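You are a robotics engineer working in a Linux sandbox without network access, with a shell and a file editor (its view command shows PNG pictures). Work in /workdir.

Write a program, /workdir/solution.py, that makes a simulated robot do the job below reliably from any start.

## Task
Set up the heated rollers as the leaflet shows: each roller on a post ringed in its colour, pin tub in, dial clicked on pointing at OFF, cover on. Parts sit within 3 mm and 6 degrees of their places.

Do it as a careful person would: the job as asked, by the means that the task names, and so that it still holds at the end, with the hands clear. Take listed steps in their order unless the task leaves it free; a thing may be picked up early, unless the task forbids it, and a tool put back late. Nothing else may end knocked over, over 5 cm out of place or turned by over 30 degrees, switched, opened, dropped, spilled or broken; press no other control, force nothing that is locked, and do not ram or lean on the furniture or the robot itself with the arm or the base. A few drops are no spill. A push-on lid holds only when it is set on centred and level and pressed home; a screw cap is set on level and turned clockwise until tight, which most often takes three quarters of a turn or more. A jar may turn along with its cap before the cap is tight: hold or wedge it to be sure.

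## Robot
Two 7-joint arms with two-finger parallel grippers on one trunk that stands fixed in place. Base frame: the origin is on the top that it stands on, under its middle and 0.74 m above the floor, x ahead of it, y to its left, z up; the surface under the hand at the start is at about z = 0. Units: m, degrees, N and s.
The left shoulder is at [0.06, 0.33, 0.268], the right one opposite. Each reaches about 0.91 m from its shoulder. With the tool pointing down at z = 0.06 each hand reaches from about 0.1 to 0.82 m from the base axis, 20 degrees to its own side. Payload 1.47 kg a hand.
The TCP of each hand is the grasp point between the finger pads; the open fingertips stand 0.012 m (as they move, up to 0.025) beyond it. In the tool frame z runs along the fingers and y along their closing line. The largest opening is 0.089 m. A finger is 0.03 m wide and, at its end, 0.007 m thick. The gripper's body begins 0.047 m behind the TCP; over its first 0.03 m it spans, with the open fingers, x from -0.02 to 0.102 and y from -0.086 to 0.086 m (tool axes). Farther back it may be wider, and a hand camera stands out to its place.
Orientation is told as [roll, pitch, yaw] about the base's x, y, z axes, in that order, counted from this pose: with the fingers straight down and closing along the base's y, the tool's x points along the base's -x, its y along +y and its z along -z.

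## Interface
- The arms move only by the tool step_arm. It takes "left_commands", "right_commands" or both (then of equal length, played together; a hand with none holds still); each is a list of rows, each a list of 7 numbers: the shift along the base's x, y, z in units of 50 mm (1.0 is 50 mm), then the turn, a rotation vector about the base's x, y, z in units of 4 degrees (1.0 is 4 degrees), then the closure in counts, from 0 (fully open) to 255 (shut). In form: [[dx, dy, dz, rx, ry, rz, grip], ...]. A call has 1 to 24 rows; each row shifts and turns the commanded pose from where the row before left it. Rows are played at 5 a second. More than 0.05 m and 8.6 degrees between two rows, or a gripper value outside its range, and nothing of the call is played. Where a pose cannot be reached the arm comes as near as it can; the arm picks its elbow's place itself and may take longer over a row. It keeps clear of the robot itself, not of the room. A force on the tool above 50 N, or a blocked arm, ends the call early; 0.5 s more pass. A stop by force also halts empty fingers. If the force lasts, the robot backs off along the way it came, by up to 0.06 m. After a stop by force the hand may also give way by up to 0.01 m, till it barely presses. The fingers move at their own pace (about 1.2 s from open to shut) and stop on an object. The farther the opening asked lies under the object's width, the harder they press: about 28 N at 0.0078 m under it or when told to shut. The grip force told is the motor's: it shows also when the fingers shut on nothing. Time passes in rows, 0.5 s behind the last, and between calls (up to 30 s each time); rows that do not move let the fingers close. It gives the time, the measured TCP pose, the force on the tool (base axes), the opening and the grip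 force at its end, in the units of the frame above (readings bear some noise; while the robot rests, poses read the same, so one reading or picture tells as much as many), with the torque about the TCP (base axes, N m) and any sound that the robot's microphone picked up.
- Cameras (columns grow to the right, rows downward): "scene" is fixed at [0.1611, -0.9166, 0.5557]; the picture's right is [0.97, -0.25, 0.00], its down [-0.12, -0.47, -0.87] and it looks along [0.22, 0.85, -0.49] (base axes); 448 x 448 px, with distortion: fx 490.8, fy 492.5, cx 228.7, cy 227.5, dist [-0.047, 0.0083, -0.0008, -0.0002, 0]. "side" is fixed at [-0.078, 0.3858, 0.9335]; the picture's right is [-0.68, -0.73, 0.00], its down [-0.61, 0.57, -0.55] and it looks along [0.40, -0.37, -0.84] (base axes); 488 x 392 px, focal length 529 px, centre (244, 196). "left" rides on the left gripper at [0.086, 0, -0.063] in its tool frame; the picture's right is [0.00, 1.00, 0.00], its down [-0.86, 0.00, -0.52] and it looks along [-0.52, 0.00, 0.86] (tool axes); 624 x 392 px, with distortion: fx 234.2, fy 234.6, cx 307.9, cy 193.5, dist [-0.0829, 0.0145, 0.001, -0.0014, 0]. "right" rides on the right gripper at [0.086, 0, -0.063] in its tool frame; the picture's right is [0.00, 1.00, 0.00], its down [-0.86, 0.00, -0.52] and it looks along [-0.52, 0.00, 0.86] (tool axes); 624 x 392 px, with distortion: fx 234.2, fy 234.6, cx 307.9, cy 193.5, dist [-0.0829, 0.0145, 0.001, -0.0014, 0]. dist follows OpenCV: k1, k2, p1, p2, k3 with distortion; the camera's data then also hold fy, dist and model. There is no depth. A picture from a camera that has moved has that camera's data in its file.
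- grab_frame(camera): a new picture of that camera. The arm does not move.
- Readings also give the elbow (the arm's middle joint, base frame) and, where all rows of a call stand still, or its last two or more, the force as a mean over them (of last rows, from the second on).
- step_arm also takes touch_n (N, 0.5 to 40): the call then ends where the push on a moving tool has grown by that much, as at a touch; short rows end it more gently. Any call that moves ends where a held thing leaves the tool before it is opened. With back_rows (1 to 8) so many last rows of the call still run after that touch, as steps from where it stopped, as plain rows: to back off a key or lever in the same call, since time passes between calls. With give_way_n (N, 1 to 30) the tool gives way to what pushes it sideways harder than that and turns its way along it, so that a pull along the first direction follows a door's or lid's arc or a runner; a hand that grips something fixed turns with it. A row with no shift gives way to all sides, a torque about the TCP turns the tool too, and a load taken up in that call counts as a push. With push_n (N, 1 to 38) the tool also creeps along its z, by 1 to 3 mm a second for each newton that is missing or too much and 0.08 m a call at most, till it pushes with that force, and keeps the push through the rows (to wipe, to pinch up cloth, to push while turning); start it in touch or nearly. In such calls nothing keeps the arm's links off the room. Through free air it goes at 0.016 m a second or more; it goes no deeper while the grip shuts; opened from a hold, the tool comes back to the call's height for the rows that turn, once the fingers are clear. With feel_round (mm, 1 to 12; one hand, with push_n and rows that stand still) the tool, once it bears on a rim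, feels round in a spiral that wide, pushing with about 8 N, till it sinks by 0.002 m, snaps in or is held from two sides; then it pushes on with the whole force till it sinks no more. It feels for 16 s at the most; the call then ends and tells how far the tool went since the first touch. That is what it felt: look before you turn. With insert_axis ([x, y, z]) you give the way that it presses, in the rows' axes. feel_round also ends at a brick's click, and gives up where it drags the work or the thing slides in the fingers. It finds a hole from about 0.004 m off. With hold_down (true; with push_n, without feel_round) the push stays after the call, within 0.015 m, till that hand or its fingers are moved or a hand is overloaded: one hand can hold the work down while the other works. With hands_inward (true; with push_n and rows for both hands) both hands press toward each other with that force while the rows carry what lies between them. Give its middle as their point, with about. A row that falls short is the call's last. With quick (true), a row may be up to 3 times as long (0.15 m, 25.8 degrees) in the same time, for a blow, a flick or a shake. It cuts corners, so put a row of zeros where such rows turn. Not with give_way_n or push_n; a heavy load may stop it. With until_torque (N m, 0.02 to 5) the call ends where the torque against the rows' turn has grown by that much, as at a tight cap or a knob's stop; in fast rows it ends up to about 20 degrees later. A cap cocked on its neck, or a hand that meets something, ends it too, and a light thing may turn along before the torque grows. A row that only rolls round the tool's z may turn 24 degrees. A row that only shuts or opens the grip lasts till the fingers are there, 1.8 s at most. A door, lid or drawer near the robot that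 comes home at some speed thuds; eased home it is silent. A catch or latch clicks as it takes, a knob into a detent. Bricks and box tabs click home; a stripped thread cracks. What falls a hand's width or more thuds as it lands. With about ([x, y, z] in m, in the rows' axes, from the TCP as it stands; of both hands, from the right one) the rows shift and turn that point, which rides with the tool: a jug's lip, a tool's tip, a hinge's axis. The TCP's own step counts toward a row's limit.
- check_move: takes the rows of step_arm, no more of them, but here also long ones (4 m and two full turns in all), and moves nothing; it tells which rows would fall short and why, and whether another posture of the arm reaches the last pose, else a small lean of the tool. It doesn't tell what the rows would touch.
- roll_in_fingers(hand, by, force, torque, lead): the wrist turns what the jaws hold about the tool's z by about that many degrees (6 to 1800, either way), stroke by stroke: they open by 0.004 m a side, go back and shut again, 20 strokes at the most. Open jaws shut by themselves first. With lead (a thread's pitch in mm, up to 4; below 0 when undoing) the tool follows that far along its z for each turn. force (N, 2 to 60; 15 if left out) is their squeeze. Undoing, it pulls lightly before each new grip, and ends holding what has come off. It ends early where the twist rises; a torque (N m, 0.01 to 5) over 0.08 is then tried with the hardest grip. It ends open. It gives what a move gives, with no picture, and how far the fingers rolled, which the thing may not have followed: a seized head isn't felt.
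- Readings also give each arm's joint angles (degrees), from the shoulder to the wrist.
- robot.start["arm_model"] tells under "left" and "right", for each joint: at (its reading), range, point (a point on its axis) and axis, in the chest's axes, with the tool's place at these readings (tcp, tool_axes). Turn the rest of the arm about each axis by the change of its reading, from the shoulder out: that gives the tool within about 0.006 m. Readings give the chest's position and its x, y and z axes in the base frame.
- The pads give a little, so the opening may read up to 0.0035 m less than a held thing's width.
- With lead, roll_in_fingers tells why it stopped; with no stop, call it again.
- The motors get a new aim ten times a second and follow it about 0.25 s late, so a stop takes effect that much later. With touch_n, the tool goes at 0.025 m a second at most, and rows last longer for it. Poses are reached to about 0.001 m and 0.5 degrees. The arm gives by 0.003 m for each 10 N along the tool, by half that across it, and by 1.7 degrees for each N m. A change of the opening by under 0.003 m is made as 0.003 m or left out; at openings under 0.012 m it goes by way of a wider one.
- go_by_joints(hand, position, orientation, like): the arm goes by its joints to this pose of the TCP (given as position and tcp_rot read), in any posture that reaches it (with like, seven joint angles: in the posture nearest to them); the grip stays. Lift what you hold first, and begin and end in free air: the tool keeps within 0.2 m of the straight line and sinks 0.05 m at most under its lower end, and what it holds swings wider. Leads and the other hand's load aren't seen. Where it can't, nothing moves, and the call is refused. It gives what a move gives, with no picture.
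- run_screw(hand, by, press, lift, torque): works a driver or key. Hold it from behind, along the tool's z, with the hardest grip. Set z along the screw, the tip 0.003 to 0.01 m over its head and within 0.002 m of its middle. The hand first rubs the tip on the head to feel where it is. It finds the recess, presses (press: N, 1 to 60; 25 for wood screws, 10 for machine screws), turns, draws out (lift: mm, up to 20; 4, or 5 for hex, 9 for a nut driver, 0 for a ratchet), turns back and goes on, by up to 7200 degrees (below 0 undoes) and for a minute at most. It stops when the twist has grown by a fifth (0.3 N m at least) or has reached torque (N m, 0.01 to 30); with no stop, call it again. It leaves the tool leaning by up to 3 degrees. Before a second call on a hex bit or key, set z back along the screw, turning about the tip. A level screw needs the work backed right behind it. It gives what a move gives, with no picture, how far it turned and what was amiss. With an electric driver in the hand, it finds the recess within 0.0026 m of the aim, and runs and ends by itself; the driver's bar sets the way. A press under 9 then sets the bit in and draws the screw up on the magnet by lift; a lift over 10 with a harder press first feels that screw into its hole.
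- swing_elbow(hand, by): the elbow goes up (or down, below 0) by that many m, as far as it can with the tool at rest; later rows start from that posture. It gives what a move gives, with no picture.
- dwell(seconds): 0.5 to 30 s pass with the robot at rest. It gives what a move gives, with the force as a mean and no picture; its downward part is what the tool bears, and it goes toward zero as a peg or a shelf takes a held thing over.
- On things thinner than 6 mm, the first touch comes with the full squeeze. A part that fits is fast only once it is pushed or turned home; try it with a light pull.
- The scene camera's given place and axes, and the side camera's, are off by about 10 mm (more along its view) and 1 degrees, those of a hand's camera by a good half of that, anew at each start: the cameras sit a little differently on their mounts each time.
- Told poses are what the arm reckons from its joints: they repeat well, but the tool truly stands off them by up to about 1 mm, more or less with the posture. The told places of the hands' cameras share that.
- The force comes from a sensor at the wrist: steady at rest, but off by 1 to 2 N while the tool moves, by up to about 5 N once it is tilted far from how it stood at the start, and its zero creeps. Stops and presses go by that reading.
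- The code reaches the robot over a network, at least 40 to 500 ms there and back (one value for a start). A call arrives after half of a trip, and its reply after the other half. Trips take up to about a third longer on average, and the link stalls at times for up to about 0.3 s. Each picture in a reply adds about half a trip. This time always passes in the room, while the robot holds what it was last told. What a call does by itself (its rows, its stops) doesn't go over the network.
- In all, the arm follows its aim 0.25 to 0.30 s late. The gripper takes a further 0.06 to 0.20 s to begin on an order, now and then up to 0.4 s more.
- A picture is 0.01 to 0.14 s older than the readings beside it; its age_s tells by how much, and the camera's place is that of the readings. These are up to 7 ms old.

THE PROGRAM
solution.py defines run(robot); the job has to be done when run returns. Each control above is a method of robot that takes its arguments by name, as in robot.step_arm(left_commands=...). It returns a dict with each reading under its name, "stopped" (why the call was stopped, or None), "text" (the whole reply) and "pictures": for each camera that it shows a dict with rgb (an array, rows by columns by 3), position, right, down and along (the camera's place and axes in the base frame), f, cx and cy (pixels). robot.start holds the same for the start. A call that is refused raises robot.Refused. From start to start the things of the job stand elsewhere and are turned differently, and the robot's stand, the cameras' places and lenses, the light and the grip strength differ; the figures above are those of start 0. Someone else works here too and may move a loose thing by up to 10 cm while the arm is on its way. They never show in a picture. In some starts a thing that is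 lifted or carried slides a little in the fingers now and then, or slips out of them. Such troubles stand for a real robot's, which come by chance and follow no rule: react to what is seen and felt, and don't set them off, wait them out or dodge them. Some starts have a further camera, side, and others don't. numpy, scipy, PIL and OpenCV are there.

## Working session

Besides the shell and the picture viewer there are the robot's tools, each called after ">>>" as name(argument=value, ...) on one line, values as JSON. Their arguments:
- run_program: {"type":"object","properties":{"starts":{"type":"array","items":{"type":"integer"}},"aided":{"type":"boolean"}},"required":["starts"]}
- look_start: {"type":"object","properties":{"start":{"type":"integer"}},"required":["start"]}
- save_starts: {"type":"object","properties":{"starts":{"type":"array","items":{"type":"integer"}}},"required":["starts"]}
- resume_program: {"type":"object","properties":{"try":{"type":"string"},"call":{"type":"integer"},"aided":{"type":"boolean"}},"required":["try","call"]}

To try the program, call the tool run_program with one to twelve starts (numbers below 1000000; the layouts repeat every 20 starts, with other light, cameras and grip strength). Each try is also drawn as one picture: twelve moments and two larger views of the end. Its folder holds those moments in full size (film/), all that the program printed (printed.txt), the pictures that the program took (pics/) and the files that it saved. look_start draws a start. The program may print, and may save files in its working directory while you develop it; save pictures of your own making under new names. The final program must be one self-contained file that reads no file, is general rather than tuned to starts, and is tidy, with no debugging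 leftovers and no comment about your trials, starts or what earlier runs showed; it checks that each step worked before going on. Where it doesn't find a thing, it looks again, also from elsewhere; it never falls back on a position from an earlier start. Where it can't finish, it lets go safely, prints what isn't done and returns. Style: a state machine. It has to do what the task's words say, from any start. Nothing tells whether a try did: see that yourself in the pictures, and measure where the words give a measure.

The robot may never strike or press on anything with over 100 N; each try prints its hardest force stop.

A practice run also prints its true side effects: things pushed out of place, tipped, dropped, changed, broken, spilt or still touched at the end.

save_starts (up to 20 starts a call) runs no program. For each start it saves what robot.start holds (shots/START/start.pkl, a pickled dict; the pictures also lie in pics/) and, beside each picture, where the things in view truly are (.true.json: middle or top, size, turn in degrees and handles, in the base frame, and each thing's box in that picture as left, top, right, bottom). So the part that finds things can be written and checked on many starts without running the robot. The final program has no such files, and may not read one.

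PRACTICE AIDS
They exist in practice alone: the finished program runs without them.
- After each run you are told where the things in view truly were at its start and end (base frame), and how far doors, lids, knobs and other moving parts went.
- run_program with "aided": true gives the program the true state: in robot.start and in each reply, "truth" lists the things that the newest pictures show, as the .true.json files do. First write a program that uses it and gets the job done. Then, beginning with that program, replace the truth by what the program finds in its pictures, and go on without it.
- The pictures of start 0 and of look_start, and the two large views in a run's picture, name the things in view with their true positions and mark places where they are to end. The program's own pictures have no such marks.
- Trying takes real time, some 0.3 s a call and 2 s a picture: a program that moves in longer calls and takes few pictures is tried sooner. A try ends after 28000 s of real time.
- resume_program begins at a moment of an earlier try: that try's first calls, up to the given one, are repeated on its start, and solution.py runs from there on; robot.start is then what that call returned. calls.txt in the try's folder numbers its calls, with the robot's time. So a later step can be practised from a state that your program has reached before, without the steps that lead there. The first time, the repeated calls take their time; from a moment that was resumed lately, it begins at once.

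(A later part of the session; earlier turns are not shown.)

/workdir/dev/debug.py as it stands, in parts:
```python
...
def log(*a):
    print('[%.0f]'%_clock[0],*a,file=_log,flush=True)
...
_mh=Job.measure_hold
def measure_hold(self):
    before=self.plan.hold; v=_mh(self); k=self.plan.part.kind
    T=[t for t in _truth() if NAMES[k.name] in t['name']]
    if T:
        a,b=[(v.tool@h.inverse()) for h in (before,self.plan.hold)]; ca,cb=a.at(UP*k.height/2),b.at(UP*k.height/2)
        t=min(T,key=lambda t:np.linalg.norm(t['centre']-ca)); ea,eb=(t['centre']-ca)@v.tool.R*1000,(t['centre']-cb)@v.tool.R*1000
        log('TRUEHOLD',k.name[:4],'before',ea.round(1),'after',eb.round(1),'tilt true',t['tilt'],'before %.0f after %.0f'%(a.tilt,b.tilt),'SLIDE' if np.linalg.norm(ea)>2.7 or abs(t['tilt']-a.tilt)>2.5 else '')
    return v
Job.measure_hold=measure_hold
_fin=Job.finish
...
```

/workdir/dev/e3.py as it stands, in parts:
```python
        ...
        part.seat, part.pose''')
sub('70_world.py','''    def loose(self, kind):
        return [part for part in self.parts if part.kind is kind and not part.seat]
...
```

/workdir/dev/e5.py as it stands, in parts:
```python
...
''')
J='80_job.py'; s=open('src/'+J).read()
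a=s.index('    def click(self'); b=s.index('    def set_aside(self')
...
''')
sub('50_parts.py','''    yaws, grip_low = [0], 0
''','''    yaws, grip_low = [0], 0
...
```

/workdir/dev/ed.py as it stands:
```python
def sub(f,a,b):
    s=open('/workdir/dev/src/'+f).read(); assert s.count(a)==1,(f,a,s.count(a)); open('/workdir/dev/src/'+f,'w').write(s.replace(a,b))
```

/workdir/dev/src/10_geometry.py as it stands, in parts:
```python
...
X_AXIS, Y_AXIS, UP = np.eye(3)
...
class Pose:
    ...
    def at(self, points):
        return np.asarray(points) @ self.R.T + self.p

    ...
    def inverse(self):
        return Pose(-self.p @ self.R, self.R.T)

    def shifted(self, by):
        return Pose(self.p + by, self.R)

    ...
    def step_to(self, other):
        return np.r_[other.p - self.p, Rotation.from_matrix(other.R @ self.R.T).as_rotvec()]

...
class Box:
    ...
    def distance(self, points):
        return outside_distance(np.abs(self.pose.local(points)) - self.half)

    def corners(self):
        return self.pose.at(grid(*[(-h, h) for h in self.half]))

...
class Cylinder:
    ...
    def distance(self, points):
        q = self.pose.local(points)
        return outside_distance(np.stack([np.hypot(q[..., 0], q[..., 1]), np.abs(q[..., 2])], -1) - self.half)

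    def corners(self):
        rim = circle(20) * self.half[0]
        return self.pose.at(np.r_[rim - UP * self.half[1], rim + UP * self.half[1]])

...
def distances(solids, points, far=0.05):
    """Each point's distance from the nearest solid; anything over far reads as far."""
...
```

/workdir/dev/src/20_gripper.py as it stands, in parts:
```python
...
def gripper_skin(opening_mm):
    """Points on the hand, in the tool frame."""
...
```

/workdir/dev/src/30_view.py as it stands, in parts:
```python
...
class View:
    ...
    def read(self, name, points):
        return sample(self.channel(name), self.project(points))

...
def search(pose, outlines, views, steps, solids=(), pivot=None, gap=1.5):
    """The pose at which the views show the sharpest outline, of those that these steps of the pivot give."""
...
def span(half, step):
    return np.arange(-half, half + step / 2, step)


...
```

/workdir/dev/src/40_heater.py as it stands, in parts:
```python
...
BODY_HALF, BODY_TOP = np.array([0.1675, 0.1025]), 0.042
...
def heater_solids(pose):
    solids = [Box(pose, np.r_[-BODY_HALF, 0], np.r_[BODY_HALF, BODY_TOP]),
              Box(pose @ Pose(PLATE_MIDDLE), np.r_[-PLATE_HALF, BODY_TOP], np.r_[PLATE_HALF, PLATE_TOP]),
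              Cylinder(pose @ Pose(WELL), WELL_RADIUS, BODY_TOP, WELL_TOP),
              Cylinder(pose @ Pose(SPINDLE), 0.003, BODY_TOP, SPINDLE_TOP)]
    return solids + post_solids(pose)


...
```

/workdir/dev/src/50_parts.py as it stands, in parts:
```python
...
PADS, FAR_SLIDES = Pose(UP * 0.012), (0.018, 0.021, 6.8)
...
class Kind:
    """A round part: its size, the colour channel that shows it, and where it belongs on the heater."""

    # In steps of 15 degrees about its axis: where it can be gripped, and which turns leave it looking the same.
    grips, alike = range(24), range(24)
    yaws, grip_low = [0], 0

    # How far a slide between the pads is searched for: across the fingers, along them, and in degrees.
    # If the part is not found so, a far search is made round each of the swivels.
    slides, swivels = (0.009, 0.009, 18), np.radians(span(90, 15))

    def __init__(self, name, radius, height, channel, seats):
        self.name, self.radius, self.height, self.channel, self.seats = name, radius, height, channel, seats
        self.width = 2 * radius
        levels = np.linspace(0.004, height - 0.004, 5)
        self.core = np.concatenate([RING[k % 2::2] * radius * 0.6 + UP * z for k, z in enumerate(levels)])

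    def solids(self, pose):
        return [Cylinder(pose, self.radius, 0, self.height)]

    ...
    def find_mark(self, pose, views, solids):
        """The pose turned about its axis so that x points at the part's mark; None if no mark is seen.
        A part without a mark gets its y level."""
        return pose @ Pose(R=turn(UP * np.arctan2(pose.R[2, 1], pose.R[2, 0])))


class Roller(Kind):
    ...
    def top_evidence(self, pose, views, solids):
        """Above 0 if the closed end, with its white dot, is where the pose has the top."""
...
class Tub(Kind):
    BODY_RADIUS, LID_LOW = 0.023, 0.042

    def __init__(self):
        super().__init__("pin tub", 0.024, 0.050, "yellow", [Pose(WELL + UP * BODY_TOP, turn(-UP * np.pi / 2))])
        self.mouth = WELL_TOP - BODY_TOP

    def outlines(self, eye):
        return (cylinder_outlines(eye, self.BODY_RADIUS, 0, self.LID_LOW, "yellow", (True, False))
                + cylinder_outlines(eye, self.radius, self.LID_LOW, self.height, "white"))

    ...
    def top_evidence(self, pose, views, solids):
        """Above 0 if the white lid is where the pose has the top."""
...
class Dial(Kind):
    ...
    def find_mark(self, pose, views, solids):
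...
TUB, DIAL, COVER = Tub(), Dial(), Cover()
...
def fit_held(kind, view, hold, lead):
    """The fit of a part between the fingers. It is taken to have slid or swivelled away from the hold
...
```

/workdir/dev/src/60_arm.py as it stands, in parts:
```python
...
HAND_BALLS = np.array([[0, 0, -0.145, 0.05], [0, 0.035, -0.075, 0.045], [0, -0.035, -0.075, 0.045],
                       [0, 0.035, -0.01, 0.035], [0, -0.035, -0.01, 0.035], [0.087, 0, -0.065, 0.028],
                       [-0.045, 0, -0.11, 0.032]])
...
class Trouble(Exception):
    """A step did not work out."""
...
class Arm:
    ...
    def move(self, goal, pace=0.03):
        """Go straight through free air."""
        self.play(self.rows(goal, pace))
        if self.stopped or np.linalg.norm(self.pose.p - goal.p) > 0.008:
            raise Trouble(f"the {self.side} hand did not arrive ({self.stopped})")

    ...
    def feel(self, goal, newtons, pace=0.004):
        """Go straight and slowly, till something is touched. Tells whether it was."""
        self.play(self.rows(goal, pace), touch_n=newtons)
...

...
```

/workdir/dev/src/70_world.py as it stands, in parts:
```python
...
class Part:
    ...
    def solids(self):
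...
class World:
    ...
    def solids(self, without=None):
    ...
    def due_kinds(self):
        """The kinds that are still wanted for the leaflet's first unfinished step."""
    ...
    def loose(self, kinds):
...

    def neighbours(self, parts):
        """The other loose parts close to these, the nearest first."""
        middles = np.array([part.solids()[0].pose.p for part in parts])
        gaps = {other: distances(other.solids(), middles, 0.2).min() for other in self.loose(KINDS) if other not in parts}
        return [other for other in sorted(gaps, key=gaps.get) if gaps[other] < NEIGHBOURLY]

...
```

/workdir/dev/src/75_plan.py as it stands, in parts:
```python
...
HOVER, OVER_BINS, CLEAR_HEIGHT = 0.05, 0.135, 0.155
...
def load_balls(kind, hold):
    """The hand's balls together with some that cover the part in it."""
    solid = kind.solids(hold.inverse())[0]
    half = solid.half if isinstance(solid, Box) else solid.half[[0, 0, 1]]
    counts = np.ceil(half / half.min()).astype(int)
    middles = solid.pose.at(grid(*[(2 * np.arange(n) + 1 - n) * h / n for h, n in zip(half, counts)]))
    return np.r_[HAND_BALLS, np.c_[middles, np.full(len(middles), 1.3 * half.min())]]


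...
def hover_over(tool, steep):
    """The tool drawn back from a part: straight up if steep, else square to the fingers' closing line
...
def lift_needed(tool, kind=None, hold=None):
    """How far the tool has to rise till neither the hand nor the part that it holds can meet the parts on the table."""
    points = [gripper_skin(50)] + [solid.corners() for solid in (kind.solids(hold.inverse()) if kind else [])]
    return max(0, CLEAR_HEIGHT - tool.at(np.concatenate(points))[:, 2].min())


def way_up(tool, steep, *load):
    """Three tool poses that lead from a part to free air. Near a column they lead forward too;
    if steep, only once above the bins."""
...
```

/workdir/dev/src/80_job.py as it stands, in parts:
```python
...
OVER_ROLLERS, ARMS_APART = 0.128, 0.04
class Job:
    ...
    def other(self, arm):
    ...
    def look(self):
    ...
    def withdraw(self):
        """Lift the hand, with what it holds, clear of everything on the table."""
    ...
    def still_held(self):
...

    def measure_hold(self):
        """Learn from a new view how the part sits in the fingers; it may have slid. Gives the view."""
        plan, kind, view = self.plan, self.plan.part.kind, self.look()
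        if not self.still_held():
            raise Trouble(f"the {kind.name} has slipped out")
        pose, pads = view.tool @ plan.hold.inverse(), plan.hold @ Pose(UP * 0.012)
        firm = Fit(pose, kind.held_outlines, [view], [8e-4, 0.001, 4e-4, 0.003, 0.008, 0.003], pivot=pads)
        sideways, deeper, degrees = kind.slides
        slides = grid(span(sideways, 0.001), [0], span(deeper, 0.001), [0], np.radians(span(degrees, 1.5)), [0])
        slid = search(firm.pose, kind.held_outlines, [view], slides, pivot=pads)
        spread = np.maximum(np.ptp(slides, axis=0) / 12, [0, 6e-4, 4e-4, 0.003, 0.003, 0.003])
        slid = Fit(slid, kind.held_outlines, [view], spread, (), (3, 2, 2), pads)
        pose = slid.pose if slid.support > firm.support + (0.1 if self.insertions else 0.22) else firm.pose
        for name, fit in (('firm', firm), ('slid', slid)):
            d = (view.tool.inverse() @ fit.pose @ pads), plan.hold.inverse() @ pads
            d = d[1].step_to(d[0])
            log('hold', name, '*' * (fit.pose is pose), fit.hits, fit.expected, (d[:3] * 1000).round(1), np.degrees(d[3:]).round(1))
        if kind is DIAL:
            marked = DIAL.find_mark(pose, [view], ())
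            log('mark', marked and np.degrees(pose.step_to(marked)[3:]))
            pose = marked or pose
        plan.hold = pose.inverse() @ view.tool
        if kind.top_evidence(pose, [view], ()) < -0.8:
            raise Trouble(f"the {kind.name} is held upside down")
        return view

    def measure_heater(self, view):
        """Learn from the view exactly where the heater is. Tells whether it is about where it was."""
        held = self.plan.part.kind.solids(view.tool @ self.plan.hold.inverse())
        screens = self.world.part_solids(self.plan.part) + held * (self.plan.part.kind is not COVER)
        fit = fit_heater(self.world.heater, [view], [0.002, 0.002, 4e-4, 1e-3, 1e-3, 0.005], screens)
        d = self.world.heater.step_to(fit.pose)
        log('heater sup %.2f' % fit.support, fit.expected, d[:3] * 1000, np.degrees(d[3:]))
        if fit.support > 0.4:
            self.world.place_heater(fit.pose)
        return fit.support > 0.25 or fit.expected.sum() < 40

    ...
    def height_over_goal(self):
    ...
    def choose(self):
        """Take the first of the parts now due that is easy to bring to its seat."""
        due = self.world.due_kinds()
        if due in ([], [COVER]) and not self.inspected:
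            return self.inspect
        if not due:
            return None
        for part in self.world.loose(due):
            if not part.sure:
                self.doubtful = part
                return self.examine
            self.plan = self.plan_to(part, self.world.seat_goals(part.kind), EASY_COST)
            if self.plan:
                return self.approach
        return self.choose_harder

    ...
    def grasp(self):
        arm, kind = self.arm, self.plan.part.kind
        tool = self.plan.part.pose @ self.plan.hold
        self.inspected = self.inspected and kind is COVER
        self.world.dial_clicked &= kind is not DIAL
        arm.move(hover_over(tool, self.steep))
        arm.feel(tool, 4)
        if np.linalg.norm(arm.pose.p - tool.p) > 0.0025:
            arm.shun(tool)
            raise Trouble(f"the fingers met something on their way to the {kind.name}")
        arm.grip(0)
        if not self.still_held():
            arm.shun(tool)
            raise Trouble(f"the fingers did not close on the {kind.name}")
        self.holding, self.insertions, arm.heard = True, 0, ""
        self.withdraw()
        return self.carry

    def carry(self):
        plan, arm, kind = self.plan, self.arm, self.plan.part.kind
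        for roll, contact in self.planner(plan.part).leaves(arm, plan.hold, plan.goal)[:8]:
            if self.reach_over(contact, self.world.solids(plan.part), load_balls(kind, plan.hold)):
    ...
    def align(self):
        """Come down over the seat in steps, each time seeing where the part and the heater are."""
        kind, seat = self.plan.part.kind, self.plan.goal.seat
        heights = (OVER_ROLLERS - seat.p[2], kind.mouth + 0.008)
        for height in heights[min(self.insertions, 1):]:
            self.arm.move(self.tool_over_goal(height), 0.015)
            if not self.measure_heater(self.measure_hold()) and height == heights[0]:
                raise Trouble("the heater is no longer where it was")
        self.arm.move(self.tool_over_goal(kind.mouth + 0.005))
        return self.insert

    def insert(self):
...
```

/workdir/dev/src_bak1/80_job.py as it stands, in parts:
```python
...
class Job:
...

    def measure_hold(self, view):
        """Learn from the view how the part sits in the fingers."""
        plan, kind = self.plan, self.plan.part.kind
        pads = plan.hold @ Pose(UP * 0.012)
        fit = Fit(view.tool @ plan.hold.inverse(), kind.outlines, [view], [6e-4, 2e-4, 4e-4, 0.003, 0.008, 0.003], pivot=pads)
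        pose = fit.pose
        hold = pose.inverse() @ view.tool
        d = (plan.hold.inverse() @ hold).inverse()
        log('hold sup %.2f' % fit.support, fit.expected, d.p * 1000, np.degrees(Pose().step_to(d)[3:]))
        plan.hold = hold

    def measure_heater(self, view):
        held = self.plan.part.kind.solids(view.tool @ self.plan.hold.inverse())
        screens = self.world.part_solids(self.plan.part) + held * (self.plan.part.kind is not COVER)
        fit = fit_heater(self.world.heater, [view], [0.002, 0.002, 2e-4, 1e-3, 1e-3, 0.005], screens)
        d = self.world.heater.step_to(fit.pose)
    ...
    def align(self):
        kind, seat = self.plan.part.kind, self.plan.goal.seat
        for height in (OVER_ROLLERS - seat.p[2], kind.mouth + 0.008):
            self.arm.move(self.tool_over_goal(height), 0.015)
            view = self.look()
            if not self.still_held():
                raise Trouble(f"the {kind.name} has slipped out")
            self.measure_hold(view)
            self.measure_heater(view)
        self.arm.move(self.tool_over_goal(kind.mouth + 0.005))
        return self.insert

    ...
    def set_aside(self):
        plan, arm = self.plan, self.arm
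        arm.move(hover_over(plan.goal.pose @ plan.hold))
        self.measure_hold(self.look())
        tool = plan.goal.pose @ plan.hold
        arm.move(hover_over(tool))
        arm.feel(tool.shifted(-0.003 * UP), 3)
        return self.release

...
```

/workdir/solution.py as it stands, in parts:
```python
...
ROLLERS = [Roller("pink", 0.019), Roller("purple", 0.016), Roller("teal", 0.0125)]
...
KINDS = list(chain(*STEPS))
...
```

```bash
cd /workdir/dev && cat src/30_view.py
```

```text
# ---------------------------------------------------------------- pictures

HUES = {"pink": (336, 19, 0.24), "purple": (266, 24, 0.28), "teal": (181, 24, 0.26),
        "yellow": (45, 10, 0.60), "wood": (29, 13, 0.25), "blue": (220, 15, 0.55)}


def ramp(value, low, high):
    return np.clip((value - low) / (high - low), 0, 1)


def neutral_gain(pictures):
    """Channel gains that turn the pale parts of these pictures grey."""
    pixels = np.concatenate([picture["rgb"][::3, ::3].reshape(-1, 3) for picture in pictures]) / 255
    top = pixels.max(1)
    pale = pixels[(top > 0.5) & (top < 0.98) & (top - pixels.min(1) < 0.25 * top)]
    if len(pale) < 100:
        return np.ones(3)
    return 1 / np.median(pale / pale.mean(1, keepdims=True), axis=0)


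class Camera:
    """What is learnt about one hand camera: its colour cast and how it truly sits on its mount."""

    def __init__(self, gain):
        self.gain = gain
        self.correction = np.zeros(6)
        self.calibrated = False


class View:
    """One picture of a hand camera. tool is the TCP's pose; links are the robot's solids that may show in it."""

    def __init__(self, picture, camera, tool, opening, links=()):
        self.camera, self.tool, self.opening, self.links = camera, tool, opening, links
        self.rgb = picture["rgb"]
        axes = np.c_[picture["right"], picture["down"], picture["along"]]
        self.told = Pose(picture["position"], Rotation.from_matrix(axes).as_matrix())
        self.focal = np.array([picture["f"], picture.get("fy", picture["f"])], float)
        self.centre = np.array([picture["cx"], picture["cy"]], float)
        self.dist = np.array(picture.get("dist", np.zeros(5)), float)
        self.size = np.array(self.rgb.shape[1::-1])
        self.cache = {}

    def eye(self, correction=None):
        correction = self.camera.correction if correction is None else correction
        return self.told @ Pose(correction[:3], turn(correction[3:]))

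    def project(self, points, eye=None):
        q = (eye or self.eye()).local(points)
        depth = np.maximum(q[..., 2], 1e-3)
        x, y = q[..., 0] / depth, q[..., 1] / depth
        k1, k2, p1, p2, k3 = self.dist
        r = np.minimum(x * x + y * y, 4.0)
        bend = 1 + r * (k1 + r * (k2 + r * k3))
        return np.stack([x * bend + 2 * p1 * x * y + p2 * (r + 2 * x * x),
                         y * bend + p1 * (r + 2 * y * y) + 2 * p2 * x * y], -1) * self.focal + self.centre

    def on_level(self, pixels, z):
        """Where the pixels' lines of sight meet the height z."""
        matrix = np.array([[self.focal[0], 0, self.centre[0]], [0, self.focal[1], self.centre[1]], [0, 0, 1]])
        plain = cv2.undistortPoints(np.array(pixels, float).reshape(-1, 1, 2), matrix, self.dist).reshape(-1, 2)
        eye = self.eye()
        rays = np.c_[plain, np.ones(len(plain))] @ eye.R.T
        return eye.p + rays * ((z - eye.p[2]) / np.minimum(rays[:, 2], -1e-3))[:, None]

    def channel(self, name):
        if name not in self.cache:
            self.cache[name] = self.compute(name).astype(np.float32)
        return self.cache[name]

    def compute(self, name):
        if name == "colour":
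            return self.rgb / 255 * self.camera.gain
        if name == "hsv":
            return cv2.cvtColor(cv2.GaussianBlur(self.channel("colour"), (0, 0), 0.7), cv2.COLOR_RGB2HSV)
        hue, saturation, value = self.channel("hsv").transpose(2, 0, 1)
        if name == "white":
            return value * (1 - saturation)
        if name == "dark":
            return -0.5 * np.log(value + 0.06)
        if name == "grey":
            return ramp(saturation, 0.36, 0.26) * ramp(value, 0.1, 0.16)
        if name == "roller":
            return np.max([self.channel(colour) for colour in ("pink", "purple", "teal")], 0)
        if name == "pale":
            return self.channel("grey") * ramp(value, 0.55, 0.7)
        if name == "black":
            dark = cv2.morphologyEx(self.channel("dark"), cv2.MORPH_CLOSE, np.ones((5, 5)))
            return ramp(cv2.morphologyEx(dark, cv2.MORPH_TOPHAT, np.ones((51, 51))), 0.1, 0.25)
        if name == "spark":
            return cv2.morphologyEx(self.channel("white"), cv2.MORPH_TOPHAT, np.ones((7, 7)))
        middle, spread, least = HUES[name]
        off = np.abs((hue - middle + 180) % 360 - 180)
        return (ramp(off, spread + 4, spread - 4) * ramp(saturation, least - 0.06, least + 0.06)
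                * ramp(value, 0.05, 0.10))

    def free(self):
        """1 where the picture is neither hidden by the robot nor at its border."""
        key = ("free", self.camera.calibrated)
        if key not in self.cache:
            rows, columns = self.size[::-1] // 8
            ground = self.on_level(grid(np.arange(rows), np.arange(columns))[:, ::-1] * 8 + 3.5, 0)
            hidden = np.zeros(len(ground), bool)
            for link in self.links:
                hidden |= crosses(link, ground, self.eye().p, 0)
            mask = cv2.resize(np.uint8(~hidden).reshape(rows, columns), tuple(self.size), 0, 0, 0, cv2.INTER_NEAREST)
            for solid in finger_solids(self.opening) + PALM_SOLIDS:
                pixels = np.clip(self.project(self.tool.at(solid.corners())), -2000, 2000)
                cv2.fillConvexPoly(mask, cv2.convexHull(np.round(pixels).astype(np.int32)), 0)
            width = 5 if self.camera.calibrated else 41
            mask = cv2.erode(mask, np.ones((width, width), np.uint8))
            mask[:3], mask[-3:], mask[:, :3], mask[:, -3:] = 0, 0, 0, 0
            self.cache[key] = mask.astype(np.float32)
        return self.cache[key]

    def read(self, name, points):
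        return sample(self.channel(name), self.project(points))

    def sees(self, points, solids=(), margin=0.0005):
        """Which points lie in the picture with none of the solids before them."""
        seen = sample(self.free(), self.project(points)) > 0.99
        eye = self.eye().p
        for solid in solids:
            index = np.flatnonzero(seen)
            if len(index):
                seen[index] = ~crosses(solid, points[index], eye, margin)
        return seen


def crosses(solid, points, eye, margin):
    """Whether the lines from the points to the eye pass through the solid."""
    start, end = solid.pose.local(points), solid.pose.local(eye)
    along = end - start
    along[np.abs(along) < 1e-9] = 1e-9
    round_solid = isinstance(solid, Cylinder)
    half = (solid.half[[0, 0, 1]] if round_solid else solid.half) + margin
    first, second = (-half - start) / along, (half - start) / along
    enter, leave = np.minimum(first, second).max(1), np.maximum(first, second).min(1)
    if round_solid:
        a, b = (along[:, :2] ** 2).sum(1), (along[:, :2] * start[:, :2]).sum(1)
        root = np.sqrt(np.maximum(b * b - a * ((start[:, :2] ** 2).sum(1) - half[0] ** 2), 0))
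        enter, leave = np.maximum(enter, (-b - root) / a), np.minimum(leave, (-b + root) / a)
    return np.maximum(enter, 0.002 / np.linalg.norm(along, axis=1)) < np.minimum(leave, 1)


def sample(image, pixels):
    flat = np.clip(pixels.reshape(-1, 2), -9, 9999).astype(np.float32)
    count = len(flat)
    flat = np.concatenate([flat, np.zeros((1024 - count % 1024, 2), np.float32)]).reshape(-1, 1024, 2)
    values = cv2.remap(image, flat, None, cv2.INTER_LINEAR, borderMode=cv2.BORDER_REPLICATE)
    return values.reshape((-1,) + image.shape[2:])[:count].reshape(pixels.shape[:-1] + image.shape[2:])


class Outline:
    """Points on a thing's edge in its own frame, with the edge's direction, the way out of it,
    and the channel that is higher inside than outside; with "colour", any change across the edge counts."""

    def __init__(self, points, tangents, outward, channel):
        self.points, self.channel = points, channel
        self.tangents = np.broadcast_to(tangents, points.shape)
        self.outward = np.broadcast_to(outward, points.shape)


def disc_outline(centre, radius, channel, count=24):
    ring = circle(count)
    return Outline(centre + ring * radius, np.cross(UP, ring), ring, channel)


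def line_outline(start, end, outward, channel, count):
    share = np.linspace(0.06, 0.94, count)[:, None]
    return Outline(start + share * (end - start), unit(end - start), np.array(outward, float), channel)


def cylinder_outlines(eye, radius, low, high, channel, ends=(True, True), bevel=0.001):
    """The silhouette of a cylinder on the z axis as seen from eye."""
    ring = circle(28)
    facing, distance = ring @ eye > radius, np.hypot(eye[0], eye[1])
    outlines = []
    for z, sign, wanted in ((low, -1, ends[0]), (high, 1, ends[1])):
        rim = ring[facing != (sign * (eye[2] - z) > 0)]
        if wanted and len(rim):
            from_side = np.abs(rim @ eye - radius)[:, None] > abs(eye[2] - z)
            points = rim * radius + UP * z - bevel * np.where(from_side, rim, sign * UP)
            outlines.append(Outline(points, np.cross(UP, rim), rim + sign * UP, channel))
    if distance > radius * 1.05:
        for sign in (-1, 1):
            side = turn(UP * sign * np.arccos(radius / distance)) @ unit([eye[0], eye[1], 0])
            count = int(np.clip((high - low) / 0.005, 3, 12))
            outlines.append(line_outline(side * radius + UP * low, side * radius + UP * high, side, channel, count))
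    return outlines


def end_outlines(eye, radius, z, sign):
    """The edge between a cylinder's wall and its end at height z, if that end faces the eye."""
    ring = circle(28)[circle(28) @ eye > radius]
    facing = sign * (eye[2] - z) > 0.01 and len(ring)
    return [Outline(ring * radius + UP * z, np.cross(UP, ring), ring, "colour")] if facing else []


def box_outlines(eye, low, high, channel, spacing=0.004):
    """The silhouette of an upright box as seen from eye."""
    bounds = np.array([low, high], float)
    outlines = []
    for i, j, k in ((0, 1, 2), (1, 2, 0), (2, 0, 1)):
        for side_i, side_j in grid((0, 1), (0, 1)):
            outward, start = np.zeros(3), bounds[0].copy()
            outward[[i, j]] = 2 * side_i - 1, 2 * side_j - 1
            start[[i, j]] = bounds[side_i, i], bounds[side_j, j]
            facing = (eye - start) * outward > 0
            if facing[i] != facing[j]:
                end = start.copy()
                end[k] = bounds[1, k]
                outlines.append(line_outline(start, end, outward, channel, int((end[k] - start[k]) / spacing) + 1))
    return outlines


def rectangle_outlines(frame, half, channel):
    """The edges of a rectangle that lies in the frame's x-y plane."""
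    outlines = []
    for i, sign in grid((0, 1), (-1, 1)):
        outward, along = frame.R[:, i] * sign, frame.R[:, 1 - i] * half[1 - i]
        middle = frame.p + outward * half[i]
        outlines.append(line_outline(middle - along, middle + along, outward, channel, 24))
    return outlines


class Silhouette:
    """The points of a thing's outlines that a view should show, with their pixels and the way out across them."""

    def __init__(self, view, pose, outlines, solids=()):
        self.view = view
        points, tangents, outward = (np.concatenate([getattr(o, name) for o in outlines])
                                     for name in ("points", "tangents", "outward"))
        seen = view.sees(pose.at(points), solids)
        self.points, self.channels = points[seen], np.concatenate([[o.channel] * len(o.points) for o in outlines])[seen]
        self.least = np.where(np.isin(self.channels, list(HUES)), 0.35, 0.07)
        self.pixels, ahead, beyond = view.project(pose.at([points, points + 1e-4 * tangents, points + 1e-4 * outward]))[:, seen]
        self.normals = unit((ahead - self.pixels)[:, ::-1] * (1, -1))
        self.normals *= np.where(((beyond - self.pixels) * self.normals).sum(1) < 0, -1, 1)[:, None]

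    def drop(self, pixels, gap):
        """How much each point's channel falls across its row of pixels, from gap inside to gap outside."""
        drop, out = np.zeros(pixels.shape[:2]), gap * self.normals[:, None]
        for name in np.unique(self.channels):
            own = self.channels == name
            inside, outside = sample(self.view.channel(name), np.array([pixels[own] - out[own], pixels[own] + out[own]]))
            if name == "colour":
                drop[own] = np.linalg.norm(inside - outside, axis=2) / np.sqrt((inside + outside).sum(2) + 0.5)
            else:
                drop[own] = inside - outside
        return drop

    def contrast(self, points, gap):
        """How sharp the outline is in the picture, for each of several places of its points."""
        drop = self.drop(self.view.project(points).transpose(1, 0, 2), gap)
        return np.clip(drop / (2.5 * self.least[:, None]), -0.5, 1).sum(0)


def search(pose, outlines, views, steps, solids=(), pivot=None, gap=1.5):
    """The pose at which the views show the sharpest outline, of those that these steps of the pivot give."""
    frame = pose @ (pivot or Pose(R=pose.R.T))
    turns, scores = turn(steps[:, 3:]), -0.01 * np.linalg.norm(steps, axis=1)
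    for view in views:
        silhouette = Silhouette(view, pose, outlines(pose.local(view.eye().p)), solids)
        points = frame.local(pose.at(silhouette.points))
        scores += silhouette.contrast(frame.at(points @ turns.transpose(0, 2, 1) + steps[:, None, :3]), gap)
    best = scores.argmax()
    return frame @ Pose(steps[best, :3], turns[best]) @ frame.inverse() @ pose


def span(half, step):
    return np.arange(-half, half + step / 2, step)


class Edges:
    """Where a view shows the edges that a thing at this pose should have, searched within reach pixels."""

    def __init__(self, view, pose, outlines, reach, solids=()):
        silhouette = Silhouette(view, pose, outlines, solids)
        points, pixels, normals = silhouette.points, silhouette.pixels, silhouette.normals
        self.view, self.expected = view, len(points)

        offsets = span(reach, 0.5)
        drop = sum(silhouette.drop(pixels[:, None] + offsets[:, None] * normals[:, None], gap) for gap in (1, 1.5))
        best = np.argmax(drop * (1 - 0.4 * (offsets / reach) ** 2), 1)
        strong = drop[np.arange(len(best)), best] / 2 > silhouette.least

        # The colour's change across the edge, summed up, places it to a fraction of a pixel.
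        found = offsets[best]
        for _ in range(2):
            across = found[:, None] + span(2.25, 0.5)
            colours = sample(view.channel("colour"), pixels[:, None] + across[..., None] * normals[:, None])
            outside = colours[:, -2:].mean(1, keepdims=True)
            change = colours[:, :2].mean(1, keepdims=True) - outside
            share = ((colours - outside) * change).sum(2) / ((change ** 2).sum(2) + 1e-6)
            found = found + np.clip(0.5 * share.sum(1) - 2.5, -1, 1)
        good = strong & (sample(view.free(), pixels + (found[:, None] + 1) * normals) > 0.99)
        self.points, self.normals = points[good], normals[good]
        self.targets = ((pixels * normals).sum(1) + found)[good]

    def misfit(self, pose, eye=None):
        return (self.view.project(pose.at(self.points), eye) * self.normals).sum(1) - self.targets


class Fit:
    """A pose drawn onto the edges of several views. support is the share of its outline that they show."""

    def __init__(self, pose, outlines, views, spread, solids=(), reaches=(6, 4, 2.5, 2), pivot=None):
        """spread is how far the pose may be off, along and about the axes of the pivot, a frame on the thing;
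        without one, along and about those of the base."""
        pivot = pivot or Pose(R=pose.R.T)
        start = pose @ pivot

        def prior(step):
            return (start.step_to(pose.nudged(step) @ pivot).reshape(2, 3) @ start.R).ravel() / spread

        for reach in reaches:
            edges = [Edges(view, pose, outlines(pose.local(view.eye().p)), reach, solids) for view in views]
            step = solve_robust(lambda x: np.concatenate([e.misfit(pose.nudged(x)) for e in edges]),
                                np.zeros(6), prior, 0.6 * reach, 3)
            pose = pose.nudged(step)
        self.pose = pose
        self.hits = np.array([(np.abs(e.misfit(pose)) < 1.2).sum() for e in edges])
        self.expected = np.array([e.expected for e in edges])
        self.support = self.hits.sum() / max(self.expected.sum(), 12)
```

```bash
cd /workdir && cat dev/ed.py; cat dev/build.py; cat dev/holdstat.py | head -40; python - <<'E'
import re,glob,collections
import numpy as np
S=collections.defaultdict(list)
for f in sorted(glob.glob('runs/02[0-2]_start*/log.txt')):
    kind=state=None
    for l in open(f):
        m=re.search(r'PLAN (\w+)',l)
        if m: kind=m.group(1)
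        m=re.search(r'STATE (\w+)',l)
        if m: state=m.group(1)
        m=re.search(r'hold (firm|slid) \* \[(\d+)\] \[(\d+)\]',l)
        if m: S[kind,state].append((int(m.group(2))/max(12,int(m.group(3))),int(m.group(3)),f[5:17]))
for k in sorted(S,key=str):
    v=sorted(S[k]); print(k,len(v),[(round(a,2),b,c) for a,b,c in v[:3]],'median %.2f'%np.median([a for a,_,_ in v]), 'minexp',min(b for _,b,_ in v))
E
```

```text
def sub(f,a,b):
    s=open('/workdir/dev/src/'+f).read(); assert s.count(a)==1,(f,a,s.count(a)); open('/workdir/dev/src/'+f,'w').write(s.replace(a,b))
import sys,glob
out=''.join(open(f).read() for f in sorted(glob.glob('/workdir/dev/src/*.py'))).rstrip()+'\n'
for extra in sys.argv[1:]: out+='\n\n'+open('/workdir/dev/'+extra).read()
open('/workdir/solution.py','w').write(out); compile(out,'solution.py','exec'); print(len(out.splitlines()),'lines')
import re,sys,glob
for d in sys.argv[1:]:
  for f in sorted(glob.glob(f'/workdir/runs/{d}*/log.txt')):
    L=open(f).read().split('\n'); n=0; phi=None
    for i,l in enumerate(L):
        if 'PLAN' in l: phi=re.search(r'phi (\S+)',l)[1]
        if 'LOOK' in l: look=l.split()[2]
        m=re.search(r'hold (firm|slid) (\*?) ?\[(\d+)\] \[(\d+)\] (.*)',l)
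        if m:
            if m[1]=='firm': firm=m
            else: slid=m
        if 'TRUEHOLD' in l:
            n+=1; sup=int(firm[3])/max(1,int(firm[4]))
            if slid[2] or 'SLIDE' in l or sup<0.7:
                print(f.split('/')[3][4:].replace('start',''),f.split('/')[3][:3],'w'+look,'phi',phi,'F %s/%s'%(firm[3],firm[4]),'S%s %s/%s'%(slid[2],slid[3],slid[4]),re.sub(' +',' ',l.split('TRUEHOLD')[1]))
('cover', 'align') 18 [(0.54, 28, '020_start107'), (0.54, 28, '020_start118'), (0.54, 28, '022_start209')] median 0.62 minexp 19
('dial', 'align') 18 [(0.86, 22, '022_start202'), (0.89, 18, '022_start209'), (0.9, 21, '022_start202')] median 0.95 minexp 18
('dial', 'click') 9 [(0.67, 21, '020_start105'), (0.74, 23, '022_start206'), (0.77, 22, '022_start211')] median 0.82 minexp 19
('pin', 'align') 18 [(0.33, 46, '020_start116'), (0.34, 44, '020_start105'), (0.4, 45, '020_start116')] median 0.56 minexp 41
('pink', 'align') 70 [(0.65, 43, '020_start105'), (0.67, 43, '020_start105'), (0.7, 43, '020_start105')] median 0.86 minexp 41
('pink', 'set_aside') 3 [(0.69, 49, '022_start203'), (0.76, 41, '022_start202'), (0.94, 34, '020_start105')] median 0.76 minexp 34
('purple', 'align') 94 [(0.17, 23, '022_start208'), (0.27, 22, '022_start208'), (0.55, 44, '020_start105')] median 0.83 minexp 22
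('purple', 'set_aside') 5 [(0.82, 39, '020_start105'), (0.87, 31, '022_start211'), (0.9, 42, '020_start118')] median 0.90 minexp 24
('teal', 'align') 98 [(0.55, 33, '020_start111'), (0.56, 34, '020_start111'), (0.57, 35, '020_start118')] median 0.89 minexp 22
('teal', 'set_aside') 1 [(1.0, 34, '020_start111')] median 1.00 minexp 34
```

```bash
cd /workdir/dev && cp -r src src_bak6 && python - <<'E'
from ed import sub
s=open('src/80_job.py').read()
a=s.index('    def measure_hold(self):'); b=s.index('    def measure_heater(self')
s=s[:a]+'''    def measure_hold(self, view):
        """Learn from the view how the part sits in the fingers. Tells whether that is about as it was."""
        plan, kind = self.plan, self.plan.part.kind
        if not self.still_held():
            raise Trouble(f"the {kind.name} has slipped out")
        fit = fit_held(kind, view, plan.hold, 0.1 if self.insertions else 0.22)
        pose = kind is DIAL and DIAL.find_mark(fit.pose, [view], ()) or fit.pose
        slide = (plan.hold @ PADS).step_to(pose.inverse() @ view.tool @ PADS)
        log('hold', fit.hits, fit.expected, (slide[:3] * 1000).round(1), np.degrees(slide[3:]).round(1))
        plan.hold = pose.inverse() @ view.tool
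        if plan.goal.seat and (fit.support < kind.least_support or kind.top_evidence(pose, [view], ()) < -0.8):
            raise Trouble(f"the {kind.name} is not in the fingers as it should be")
        return np.linalg.norm(slide[:3]) < 0.008 and np.linalg.norm(slide[3:]) < np.radians(8)

'''+s[b:]
open('src/80_job.py','w').write(s)
sub('80_job.py','''            if not self.measure_heater(self.measure_hold()) and height == heights[0]:
''','''            view = self.look()
            if not self.measure_hold(view):
                return self.carry
            if not self.measure_heater(view) and height == heights[0]:
''')
sub('80_job.py','''        self.measure_hold()
        seat =''','''        self.measure_hold(self.look())
        seat =''')
sub('80_job.py','''        self.measure_hold()
        tool = plan.goal.pose @ plan.hold
        arm.move(hover_over(tool, self.steep))
        arm.feel(tool.shifted(-0.003 * UP), 3)
''','''        if not self.measure_hold(self.look()):
            return self.carry
        tool = plan.goal.pose @ plan.hold
        arm.move(hover_over(tool, self.steep))
        if not arm.feel(tool.shifted(-0.003 * UP), 3):
            arm.feel(tool.shifted(-0.04 * UP), 3, 0.002)
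''')
sub('80_job.py','''        self.holding, self.insertions, arm.heard = True, 0, ""
        self.withdraw()
        return self.carry

    def carry(self):
        plan, arm, kind = self.plan, self.arm, self.plan.part.kind
''','''        self.holding, self.insertions, self.plan.part.seat, arm.heard = True, 0, None, ""
        return self.carry

    def carry(self):
        """Lift the part and bring it over its goal, turned as suits the arm."""
        plan, arm, kind = self.plan, self.arm, self.plan.part.kind
        self.withdraw()
''')
sub('50_parts.py','''    slides, swivels = (0.009, 0.009, 18), np.radians(span(90, 15))
''','''    slides, swivels = (0.009, 0.009, 18), np.radians(span(90, 15))
    least_support = 0.35
''')
sub('50_parts.py','''    BODY_RADIUS, LID_LOW = 0.023, 0.042
''','''    least_support = 0.2
    BODY_RADIUS, LID_LOW = 0.023, 0.042
''')
E
grep -n "set_aside" -A12 /workdir/runs/022_start202/log.txt | cut -c1-220 | head -50
```

```text
660:[854] STATE set_aside s105
661-[855]   step r 4  [0.3781, 0.2218, 0.0968] [-15.5, -14.5, -176.1] F [0.5, -0.9, -1.0] w 0.0369   
662-[856] LOOK 95 right look
663-[856] hold firm * [31] [41] [ 1.2 -0.9  0.5] [ 0.  -0.1  0. ]
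664-[856] hold slid  [37] [41] [ 1.  -0.9  1.6] [0.  0.6 0. ]
665-[856] TRUEHOLD pink before [ 0.9 -0.4  1.3] after [-0.2  0.5  0.7] tilt true 89 before 90 after 90 
666-[858]   step r 1  [0.3777, 0.2203, 0.0974] [-15.5, -14.5, -176.1] F [0.4, -0.7, -1.3] w 0.0369   
667-[861]   step r 14 {'touch_n': 3} [0.3778, 0.2326, 0.0488] [-15.4, -14.0, -176.1] F [0.4, -0.5, -0.5] w 0.0369  stopped in row 14 (right hand): the force on the tool changed by as much as was asked; the commanded pose
668-[861] STATE release s106
669-[863]   step r 1  [0.3779, 0.2324, 0.0487] [-15.4, -14.0, -176.1] F [0.4, -0.7, -0.7] w 0.0477   
670-[864]   step r 5  [0.3777, 0.2182, 0.0965] [-15.4, -14.0, -176.1] F [0.4, -0.6, -0.9] w 0.0477   
671-[866]   step r 4  [0.3777, 0.2202, 0.1884] [-15.4, -14.0, -176.1] F [0.2, -0.8, -0.5] w 0.0477   
672-[866] STATE choose s107
```

```bash
cd /workdir/dev && python - <<'E'
from ed import sub
sub('80_job.py','''        heights = (OVER_ROLLERS - seat.p[2], kind.mouth + 0.008)
        for height in heights[min(self.insertions, 1):]:
''','''        high, low = OVER_ROLLERS - seat.p[2], kind.mouth + 0.008
        for height in (high, low) if self.height_over_goal() > high else (low,):
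''')
sub('80_job.py','height == heights[0]','height == high')
sub('75_plan.py','''    """The hand's balls together with some that cover the part in it."""''','''    """The hand's balls together with some that cover the part in it, even if that swivels."""''')
sub('75_plan.py','''    return np.r_[HAND_BALLS, np.c_[middles, np.full(len(middles), 1.3 * half.min())]]''',
'''    return np.r_[HAND_BALLS, np.c_[middles, np.full(len(middles), 1.3 * half.min())], [[*PADS.p, 0.7 * kind.height]]]''')
sub('75_plan.py','''    """How far the tool has to rise till neither the hand nor the part that it holds can meet the parts on the table."""
    points = [gripper_skin(50)] + [solid.corners() for solid in (kind.solids(hold.inverse()) if kind else [])]
    return max(0, CLEAR_HEIGHT - tool.at(np.concatenate(points))[:, 2].min())
''','''    """How far the tool has to rise till neither the hand nor the part that it holds can meet the parts on the table."""
    points = [tool.at(gripper_skin(50))]
    if kind:
        dangling = tool.at([PADS.p]) - 0.85 * kind.height * UP
        points += [dangling] + [solid.corners() for solid in kind.solids(tool @ hold.inverse())]
    return max(0, CLEAR_HEIGHT - np.concatenate(points)[:, 2].min())
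''')
sub('70_world.py','''    def neighbours(self, parts):
        """The other loose parts close to these, the nearest first."""
        middles = np.array([part.solids()[0].pose.p for part in parts])
        gaps = {other: distances(other.solids(), middles, 0.2).min() for other in self.loose(KINDS) if other not in parts}
''','''    def due_parts(self):
        """The loose parts that are wanted next. Any that lie on the heater come first, or the others would hem them in."""
        parts, body = self.loose(self.due_kinds()), heater_solids(self.heater)[0]
        return [part for part in parts if body.distance(np.r_[part.solids()[0].pose.p[:2], BODY_TOP / 2]) < 0] or parts

    def neighbours(self, parts):
        """The other parts close to these that may be moved, the nearest first."""
        middles = np.array([part.solids()[0].pose.p for part in parts])
        gaps = {other: distances(other.solids(), middles, 0.2).min() for other in self.parts
                if other not in parts and (other.kind in ROLLERS or not other.seat)}
''')
sub('80_job.py','''        for part in self.world.loose(due):
            if not part.sure:''','''        for part in self.world.due_parts():
            if not part.sure:''')
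sub('80_job.py','''        due = self.world.due_kinds()
        parts = self.world.loose(due)
        if not parts:
            raise Trouble(f"no {due[0].name} is to be seen")''','''        parts = self.world.due_parts()
        if not parts:
            raise Trouble(f"no {self.world.due_kinds()[0].name} is to be seen")''')
s=open('debug.py').read()
s=s.replace('''def measure_hold(self):
    before=self.plan.hold; v=_mh(self); k=self.plan.part.kind
''','''def measure_hold(self,v):
    before=self.plan.hold; k=self.plan.part.kind
    try: return _mh(self,v)
    finally: truehold(self,v,before,k)
def truehold(self,v,before,k):
''').replace('''else '')
    return v
''','''else '')
''')
open('debug.py','w').write(s)
E
cat sim.py; cat off.py
```

```text
from off import *
import re
NAMES={'pink roller':'pink hair','purple roller':'purple hair','teal roller':'teal hair','pin tub':'pin tub','dial':'heat dial','cover':'roller cover'}
def first_world(run):
    for line in open(f'/workdir/runs/{run}/log.txt'):
        m=re.search(r'STATE choose s(\d+)',line)
        if m: return restore(run,m[1])
def swing(self,posture,tool,solids,balls):
    for r in self.chain.routes(self.posture,posture,solids,balls):
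        self.posture,self.pose=posture,tool; return True
    return False
Arm.swing=swing; Arm.can_move=lambda s,*g:True
_S=np.concatenate([s.skin(0.005) for s in finger_solids(0.040)+PALM_SOLIDS+WRIST_SOLIDS])
def can_reach(self,tool):
    P=tool.at(_S); P=P[P[:,2]<0.16]; d=np.array([from_column(p) for p in P]); a=np.abs(np.degrees(np.arctan2(d[:,1],d[:,0])))
    can_reach.n+=1
    return (np.linalg.norm(d,axis=1)>np.interp(a,[40,80],[0.079,0.0675])).all()
can_reach.n=0
Arm.can_reach=can_reach
def log_plan(best):
    import off
    part=best.part
    off.log('PLAN', part.kind.name, part.pose.p, 'tilt %.0f' % part.pose.tilt, best.arm.side, 'phi %.0f' % (np.sign(best.hold.R[2, 0] + 1e-6) * degrees_between(-best.hold.axis, UP)), 'cost %.1f' % best.cost, 'seat' if best.goal.seat else (best.goal.pose.p, round(best.goal.pose.tilt)), 'STEEP' * bool(best.contact.steep), np.degrees(best.contact.posture).round())
def simulate(job,verbose=False):
    import off
    out=[]; off.log=lambda *a: out.append(' '.join(map(str,a)))
    for p in job.world.parts: p.sure=True
    job.world.dial_clicked=True; t0=time.time()
    for k in range(60):
        job.inspected=True
        try:
            st=job.choose()
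            if st is None: break
            if st==job.choose_harder: job.choose_harder()
            pl=job.plan; log_plan(pl); job.use(pl.arm)
            if not job.reach_over(pl.contact,job.world.solids(),HAND_BALLS): continue
            job.carry()
        except Trouble as t:
            out.append('TROUBLE %s'%t); break
        pl.part.seat,pl.part.pose=pl.goal.seat,pl.goal.pose
    print('  %d plans %.0fs oracle %d'%(sum('PLAN' in x for x in out),time.time()-t0,can_reach.n),flush=True); can_reach.n=0
    for i,x in enumerate(out):
        c=re.search(r'cost ([\d.]+)',x)
        if verbose or not c or float(c[1])>4.0 or 'seat' not in x: print('   ',i,re.sub(r' +',' ',x.replace('PLAN ','').replace(' roller',''))[:170],flush=True)
if __name__=='__main__':
    for run in sys.argv[1:]:
        print(run); simulate(first_world(run))
import glob,pickle,sys,os,json,time
_d=os.path.dirname(os.path.abspath(__file__))
for _f in sorted(glob.glob(_d+'/src/*.py')): exec(compile(open(_f).read(),_f,'exec'),globals())
sys.path.insert(0,_d)
from mont import mont
def robot_solids(A): return MAST+[x for a in A for x in a.column()]
Arm.solids=Arm.links
np.set_printoptions(precision=4,suppress=True,linewidth=170)
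def load(run,pat='v*.pkl'):
    D=[pickle.load(open(f,'rb')) for f in sorted(glob.glob(run+'/'+pat))]
    cams={}
    for c in('left','right'):
        p=[d['pic'] for d in D if d.get('cam','right')==c]
        if p: cams[c]=Camera(neutral_gain(p[:1]))
    V=[]
    for d in D:
        c=d.get('cam','right'); r=d['read']
        tool=Pose(r[c+'_position'],Rotation.from_euler('xyz',r[c+'_tcp_rot'],degrees=True).as_matrix()@TOOL_DOWN)
        v=View(d['pic'],cams[c],tool,r[c+'_gripper_width']); v.side=c; v.d=d; V.append(v)
    return V
def truth(start):
    T=[]
    for c in('scene','left','right','side'):
        for t in json.load(open(f'/workdir/shots/{start%20}/pics/000_{c}.true.json'))['things']:
            if not any(u['name']==t['name'] and u['centre']==t['centre'] for u in T): T.append(t)
    return T
def draw(v,pts,k=2,im=None,col=(0,255,0)):
    if im is None: im=cv2.resize(v.rgb[...,::-1],None,fx=k,fy=k,interpolation=cv2.INTER_CUBIC)
    for u in v.project(np.reshape(pts,(-1,3))):
        if np.abs(u).max()<2000: cv2.circle(im,tuple(np.round(((u+0.5)*k-0.5)*16).astype(int).tolist()),14,col,-1,cv2.LINE_AA,4)
    return im
def calibrated(run,start):
    """survey run -> views with calibrated cameras, heater pose"""
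    V=load('/workdir/runs/'+run); f=f'/workdir/dev/cal2_{run}.pkl'
    if os.path.exists(f): c=pickle.load(open(f,'rb'))
    else:
        c={}
        for W in (V[:5],V[10:15]):
            fit=calibrate(W[0].camera,W,spot_heater(W[:1]))
            c[W[0].side]=(W[0].camera.correction,fit.pose.p,fit.pose.R)
        pickle.dump(c,open(f,'wb'))
    for v in V: v.camera.correction=c[v.side][0]; v.camera.calibrated=True
    return V,{k:Pose(*x[1:]) for k,x in c.items()},c
def rect(v,frame,lo,hi,z,px=0.0002):
    xs=np.arange(lo[0],hi[0],px); ys=np.arange(hi[1],lo[1],-px)
    X,Y=np.meshgrid(xs,ys); P=frame.at(np.stack([X,Y,np.full_like(X,z)],-1))
    u=v.project(P).astype(np.float32)
    return cv2.remap(v.rgb[...,::-1].copy(),u,None,cv2.INTER_CUBIC)
def crop(v,pts,k=4,pad=15,gain=1.0):
    pts=np.reshape(pts,(-1,3)); u=v.project(pts)
    im=cv2.resize(np.clip(v.rgb[...,::-1]*gain,0,255).astype(np.uint8),None,fx=k,fy=k,interpolation=cv2.INTER_CUBIC)
    im=draw(v,pts,k,im); lo=np.maximum(0,(u.min(0)-pad)*k).astype(int); hi=np.maximum(lo+4,((u.max(0)+pad)*k)).astype(int)
    im=im[lo[1]:hi[1],lo[0]:hi[0]]
    return im if im.size else np.zeros((4,4,3),np.uint8)
def wire(b,step=0.005):
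    P=[]
    for i in range(3):
        for s in grid((-1,1),(-1,1)):
            t=np.linspace(-1,1,int(2*b.half[i]/step)+2); q=np.zeros((len(t),3)); q[:,i]=t; q[:,[(i+1)%3,(i+2)%3]]=s; P.append(q*b.half)
    return b.pose.at(np.concatenate(P))
class Fake:
    class Refused(Exception): pass
    def __init__(s,n): s.start=pickle.load(open(f'/workdir/shots/{n%20}/start.pkl','rb'))
def loadw(run,first=1,last=999,cams=None):
    V=[]; cams={} if cams is None else cams; st=int(run.split('start')[1])%20; r=Fake(st); A={s:Arm(r,s) for s in('left','right')}
    for f in sorted(glob.glob(f'/workdir/runs/{run}/w*.pkl'))[first-1:last]:
        d=pickle.load(open(f,'rb')); c=d['side']
        if c not in cams: cams[c]=Camera(neutral_gain([d['pic']]))
        A[c].posture=d['posture']
        v=View(d['pic'],cams[c],Pose(*d['tool']),d['opening'],robot_solids(A.values())+A[c].solids()[:6]); v.side=c; v.d=d; V.append(v)
    return V
def surveyed(run):
    """-> views (calibrated), heater pose"""
    if run.startswith('004'):
        V,H,c=calibrated(run,0); st=int(run.split('start')[1]); r=Fake(st); A={s:Arm(r,s) for s in('left','right')}
        for v in V:
            A[v.side].posture=np.radians(v.d['read'][v.side+'_joint angles']); v.links=robot_solids(A.values())+A[v.side].solids()[:6]; v.cache={}
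        return V,H['left']
    V=loadw(run,1,18); f=f'/workdir/dev/cal2_{run}.pkl'
    if os.path.exists(f): c=pickle.load(open(f,'rb'))
    else:
        c={}
        for side in('right','left'):
            W=[v for v in V if v.side==side][:5]
            fit=calibrate(W[0].camera,W,spot_heater(W[:1]))
            c[side]=(W[0].camera.correction,fit.pose.p,fit.pose.R); print(run,side,'support',fit.support)
        pickle.dump(c,open(f,'wb'))
    for v in V: v.camera.correction=c[v.side][0]; v.camera.calibrated=True
    return V,Pose(*c['left'][1:])
RUNS=['004_start0','005_start1','004_start2','005_start3','005_start4','004_start5','004_start14']
def log(*a): print(*a)
def loadn(run,n):
    d=pickle.load(open(f'/workdir/runs/{run}/w{int(n):03d}.pkl','rb')); first=[pickle.load(open(f,'rb')) for f in sorted(glob.glob(f'/workdir/runs/{run}/w*.pkl'))[:14]]
    cam=Camera(neutral_gain([[x for x in first if x['side']==d['side']][0]['pic']])); cam.correction=d['correction']; cam.calibrated=True
    v=View(d['pic'],cam,Pose(*d['tool']),d['opening']); v.side=d['side']; v.d=d; return v
def show_edges(v,pose,outlines,solids=(),reach=3,k=4,pad=15,gain=1.0):
    O=outlines(pose.local(v.eye().p)); pts=pose.at(np.concatenate([o.points for o in O])); e=Edges(v,pose,O,reach,solids)
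    im=cv2.resize(np.clip(v.rgb[...,::-1]*gain,0,255).astype(np.uint8),None,fx=k,fy=k,interpolation=cv2.INTER_CUBIC)
    seen=v.sees(pts,solids); draw(v,pts[~seen],k,im,(255,0,0)); draw(v,pts[seen],k,im,(0,255,255))
    m=e.misfit(pose); u=v.project(pose.at(e.points))
    for a,b in zip(u,u-m[:,None]*e.normals): cv2.circle(im,tuple(np.round(((b+0.5)*k-0.5)*16).astype(int).tolist()),28,(0,255,0),-1,cv2.LINE_AA,4)
    u=v.project(pts); lo=np.maximum(0,(u.min(0)-pad)*k).astype(int); hi=((u.max(0)+pad)*k).astype(int)
    return im[lo[1]:hi[1],lo[0]:hi[0]]
def restore(run,n):
    d=pickle.load(open(f'/workdir/runs/{run}/s{int(n):03d}.pkl','rb')); job=Job(Fake(int(run.split('start')[1]))); w=job.world
    P=lambda p:p and Pose(*p); B=lambda b:Box(P(b[0]),-b[1],b[1]); S=lambda s:Part(KINDS[s[0]],P(s[1]),None if s[2] is None else KINDS[s[0]].seats[s[2]],s[3])
    w.heater,w.furnishings,w.boards,w.spots,w.parts=P(d['heater']),[B(b) for b in d['furn']],[B(b) for b in d['boards']],d['spots'],[S(s) for s in d['parts']]
    for a,(q,p,o) in zip(job.arms,d['arms']): a.posture,a.pose,a.opening=q,P(p),o
    job.arm,job.holding=job.arms[d['arm']],d['holding']; pl=d['plan']
    if pl and pl['part'] is not None: job.plan=Plan(w.parts[pl['part']],job.arms[pl['arm']],P(pl['hold']),Contact(P(pl['tool']),False,[P(pl['top'])]*3,pl['posture'],0),S(pl['goal']),0)
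    return job
phi=lambda h:np.sign(h.R[2,0]+1e-6)*degrees_between(-h.axis,UP)
def survey_views(run,last=18):
    V=loadw(run,1,last)
    for v in V: v.camera.correction=[x for x in V if x.side==v.side][-1].d['correction']; v.camera.calibrated=True
    return V
```

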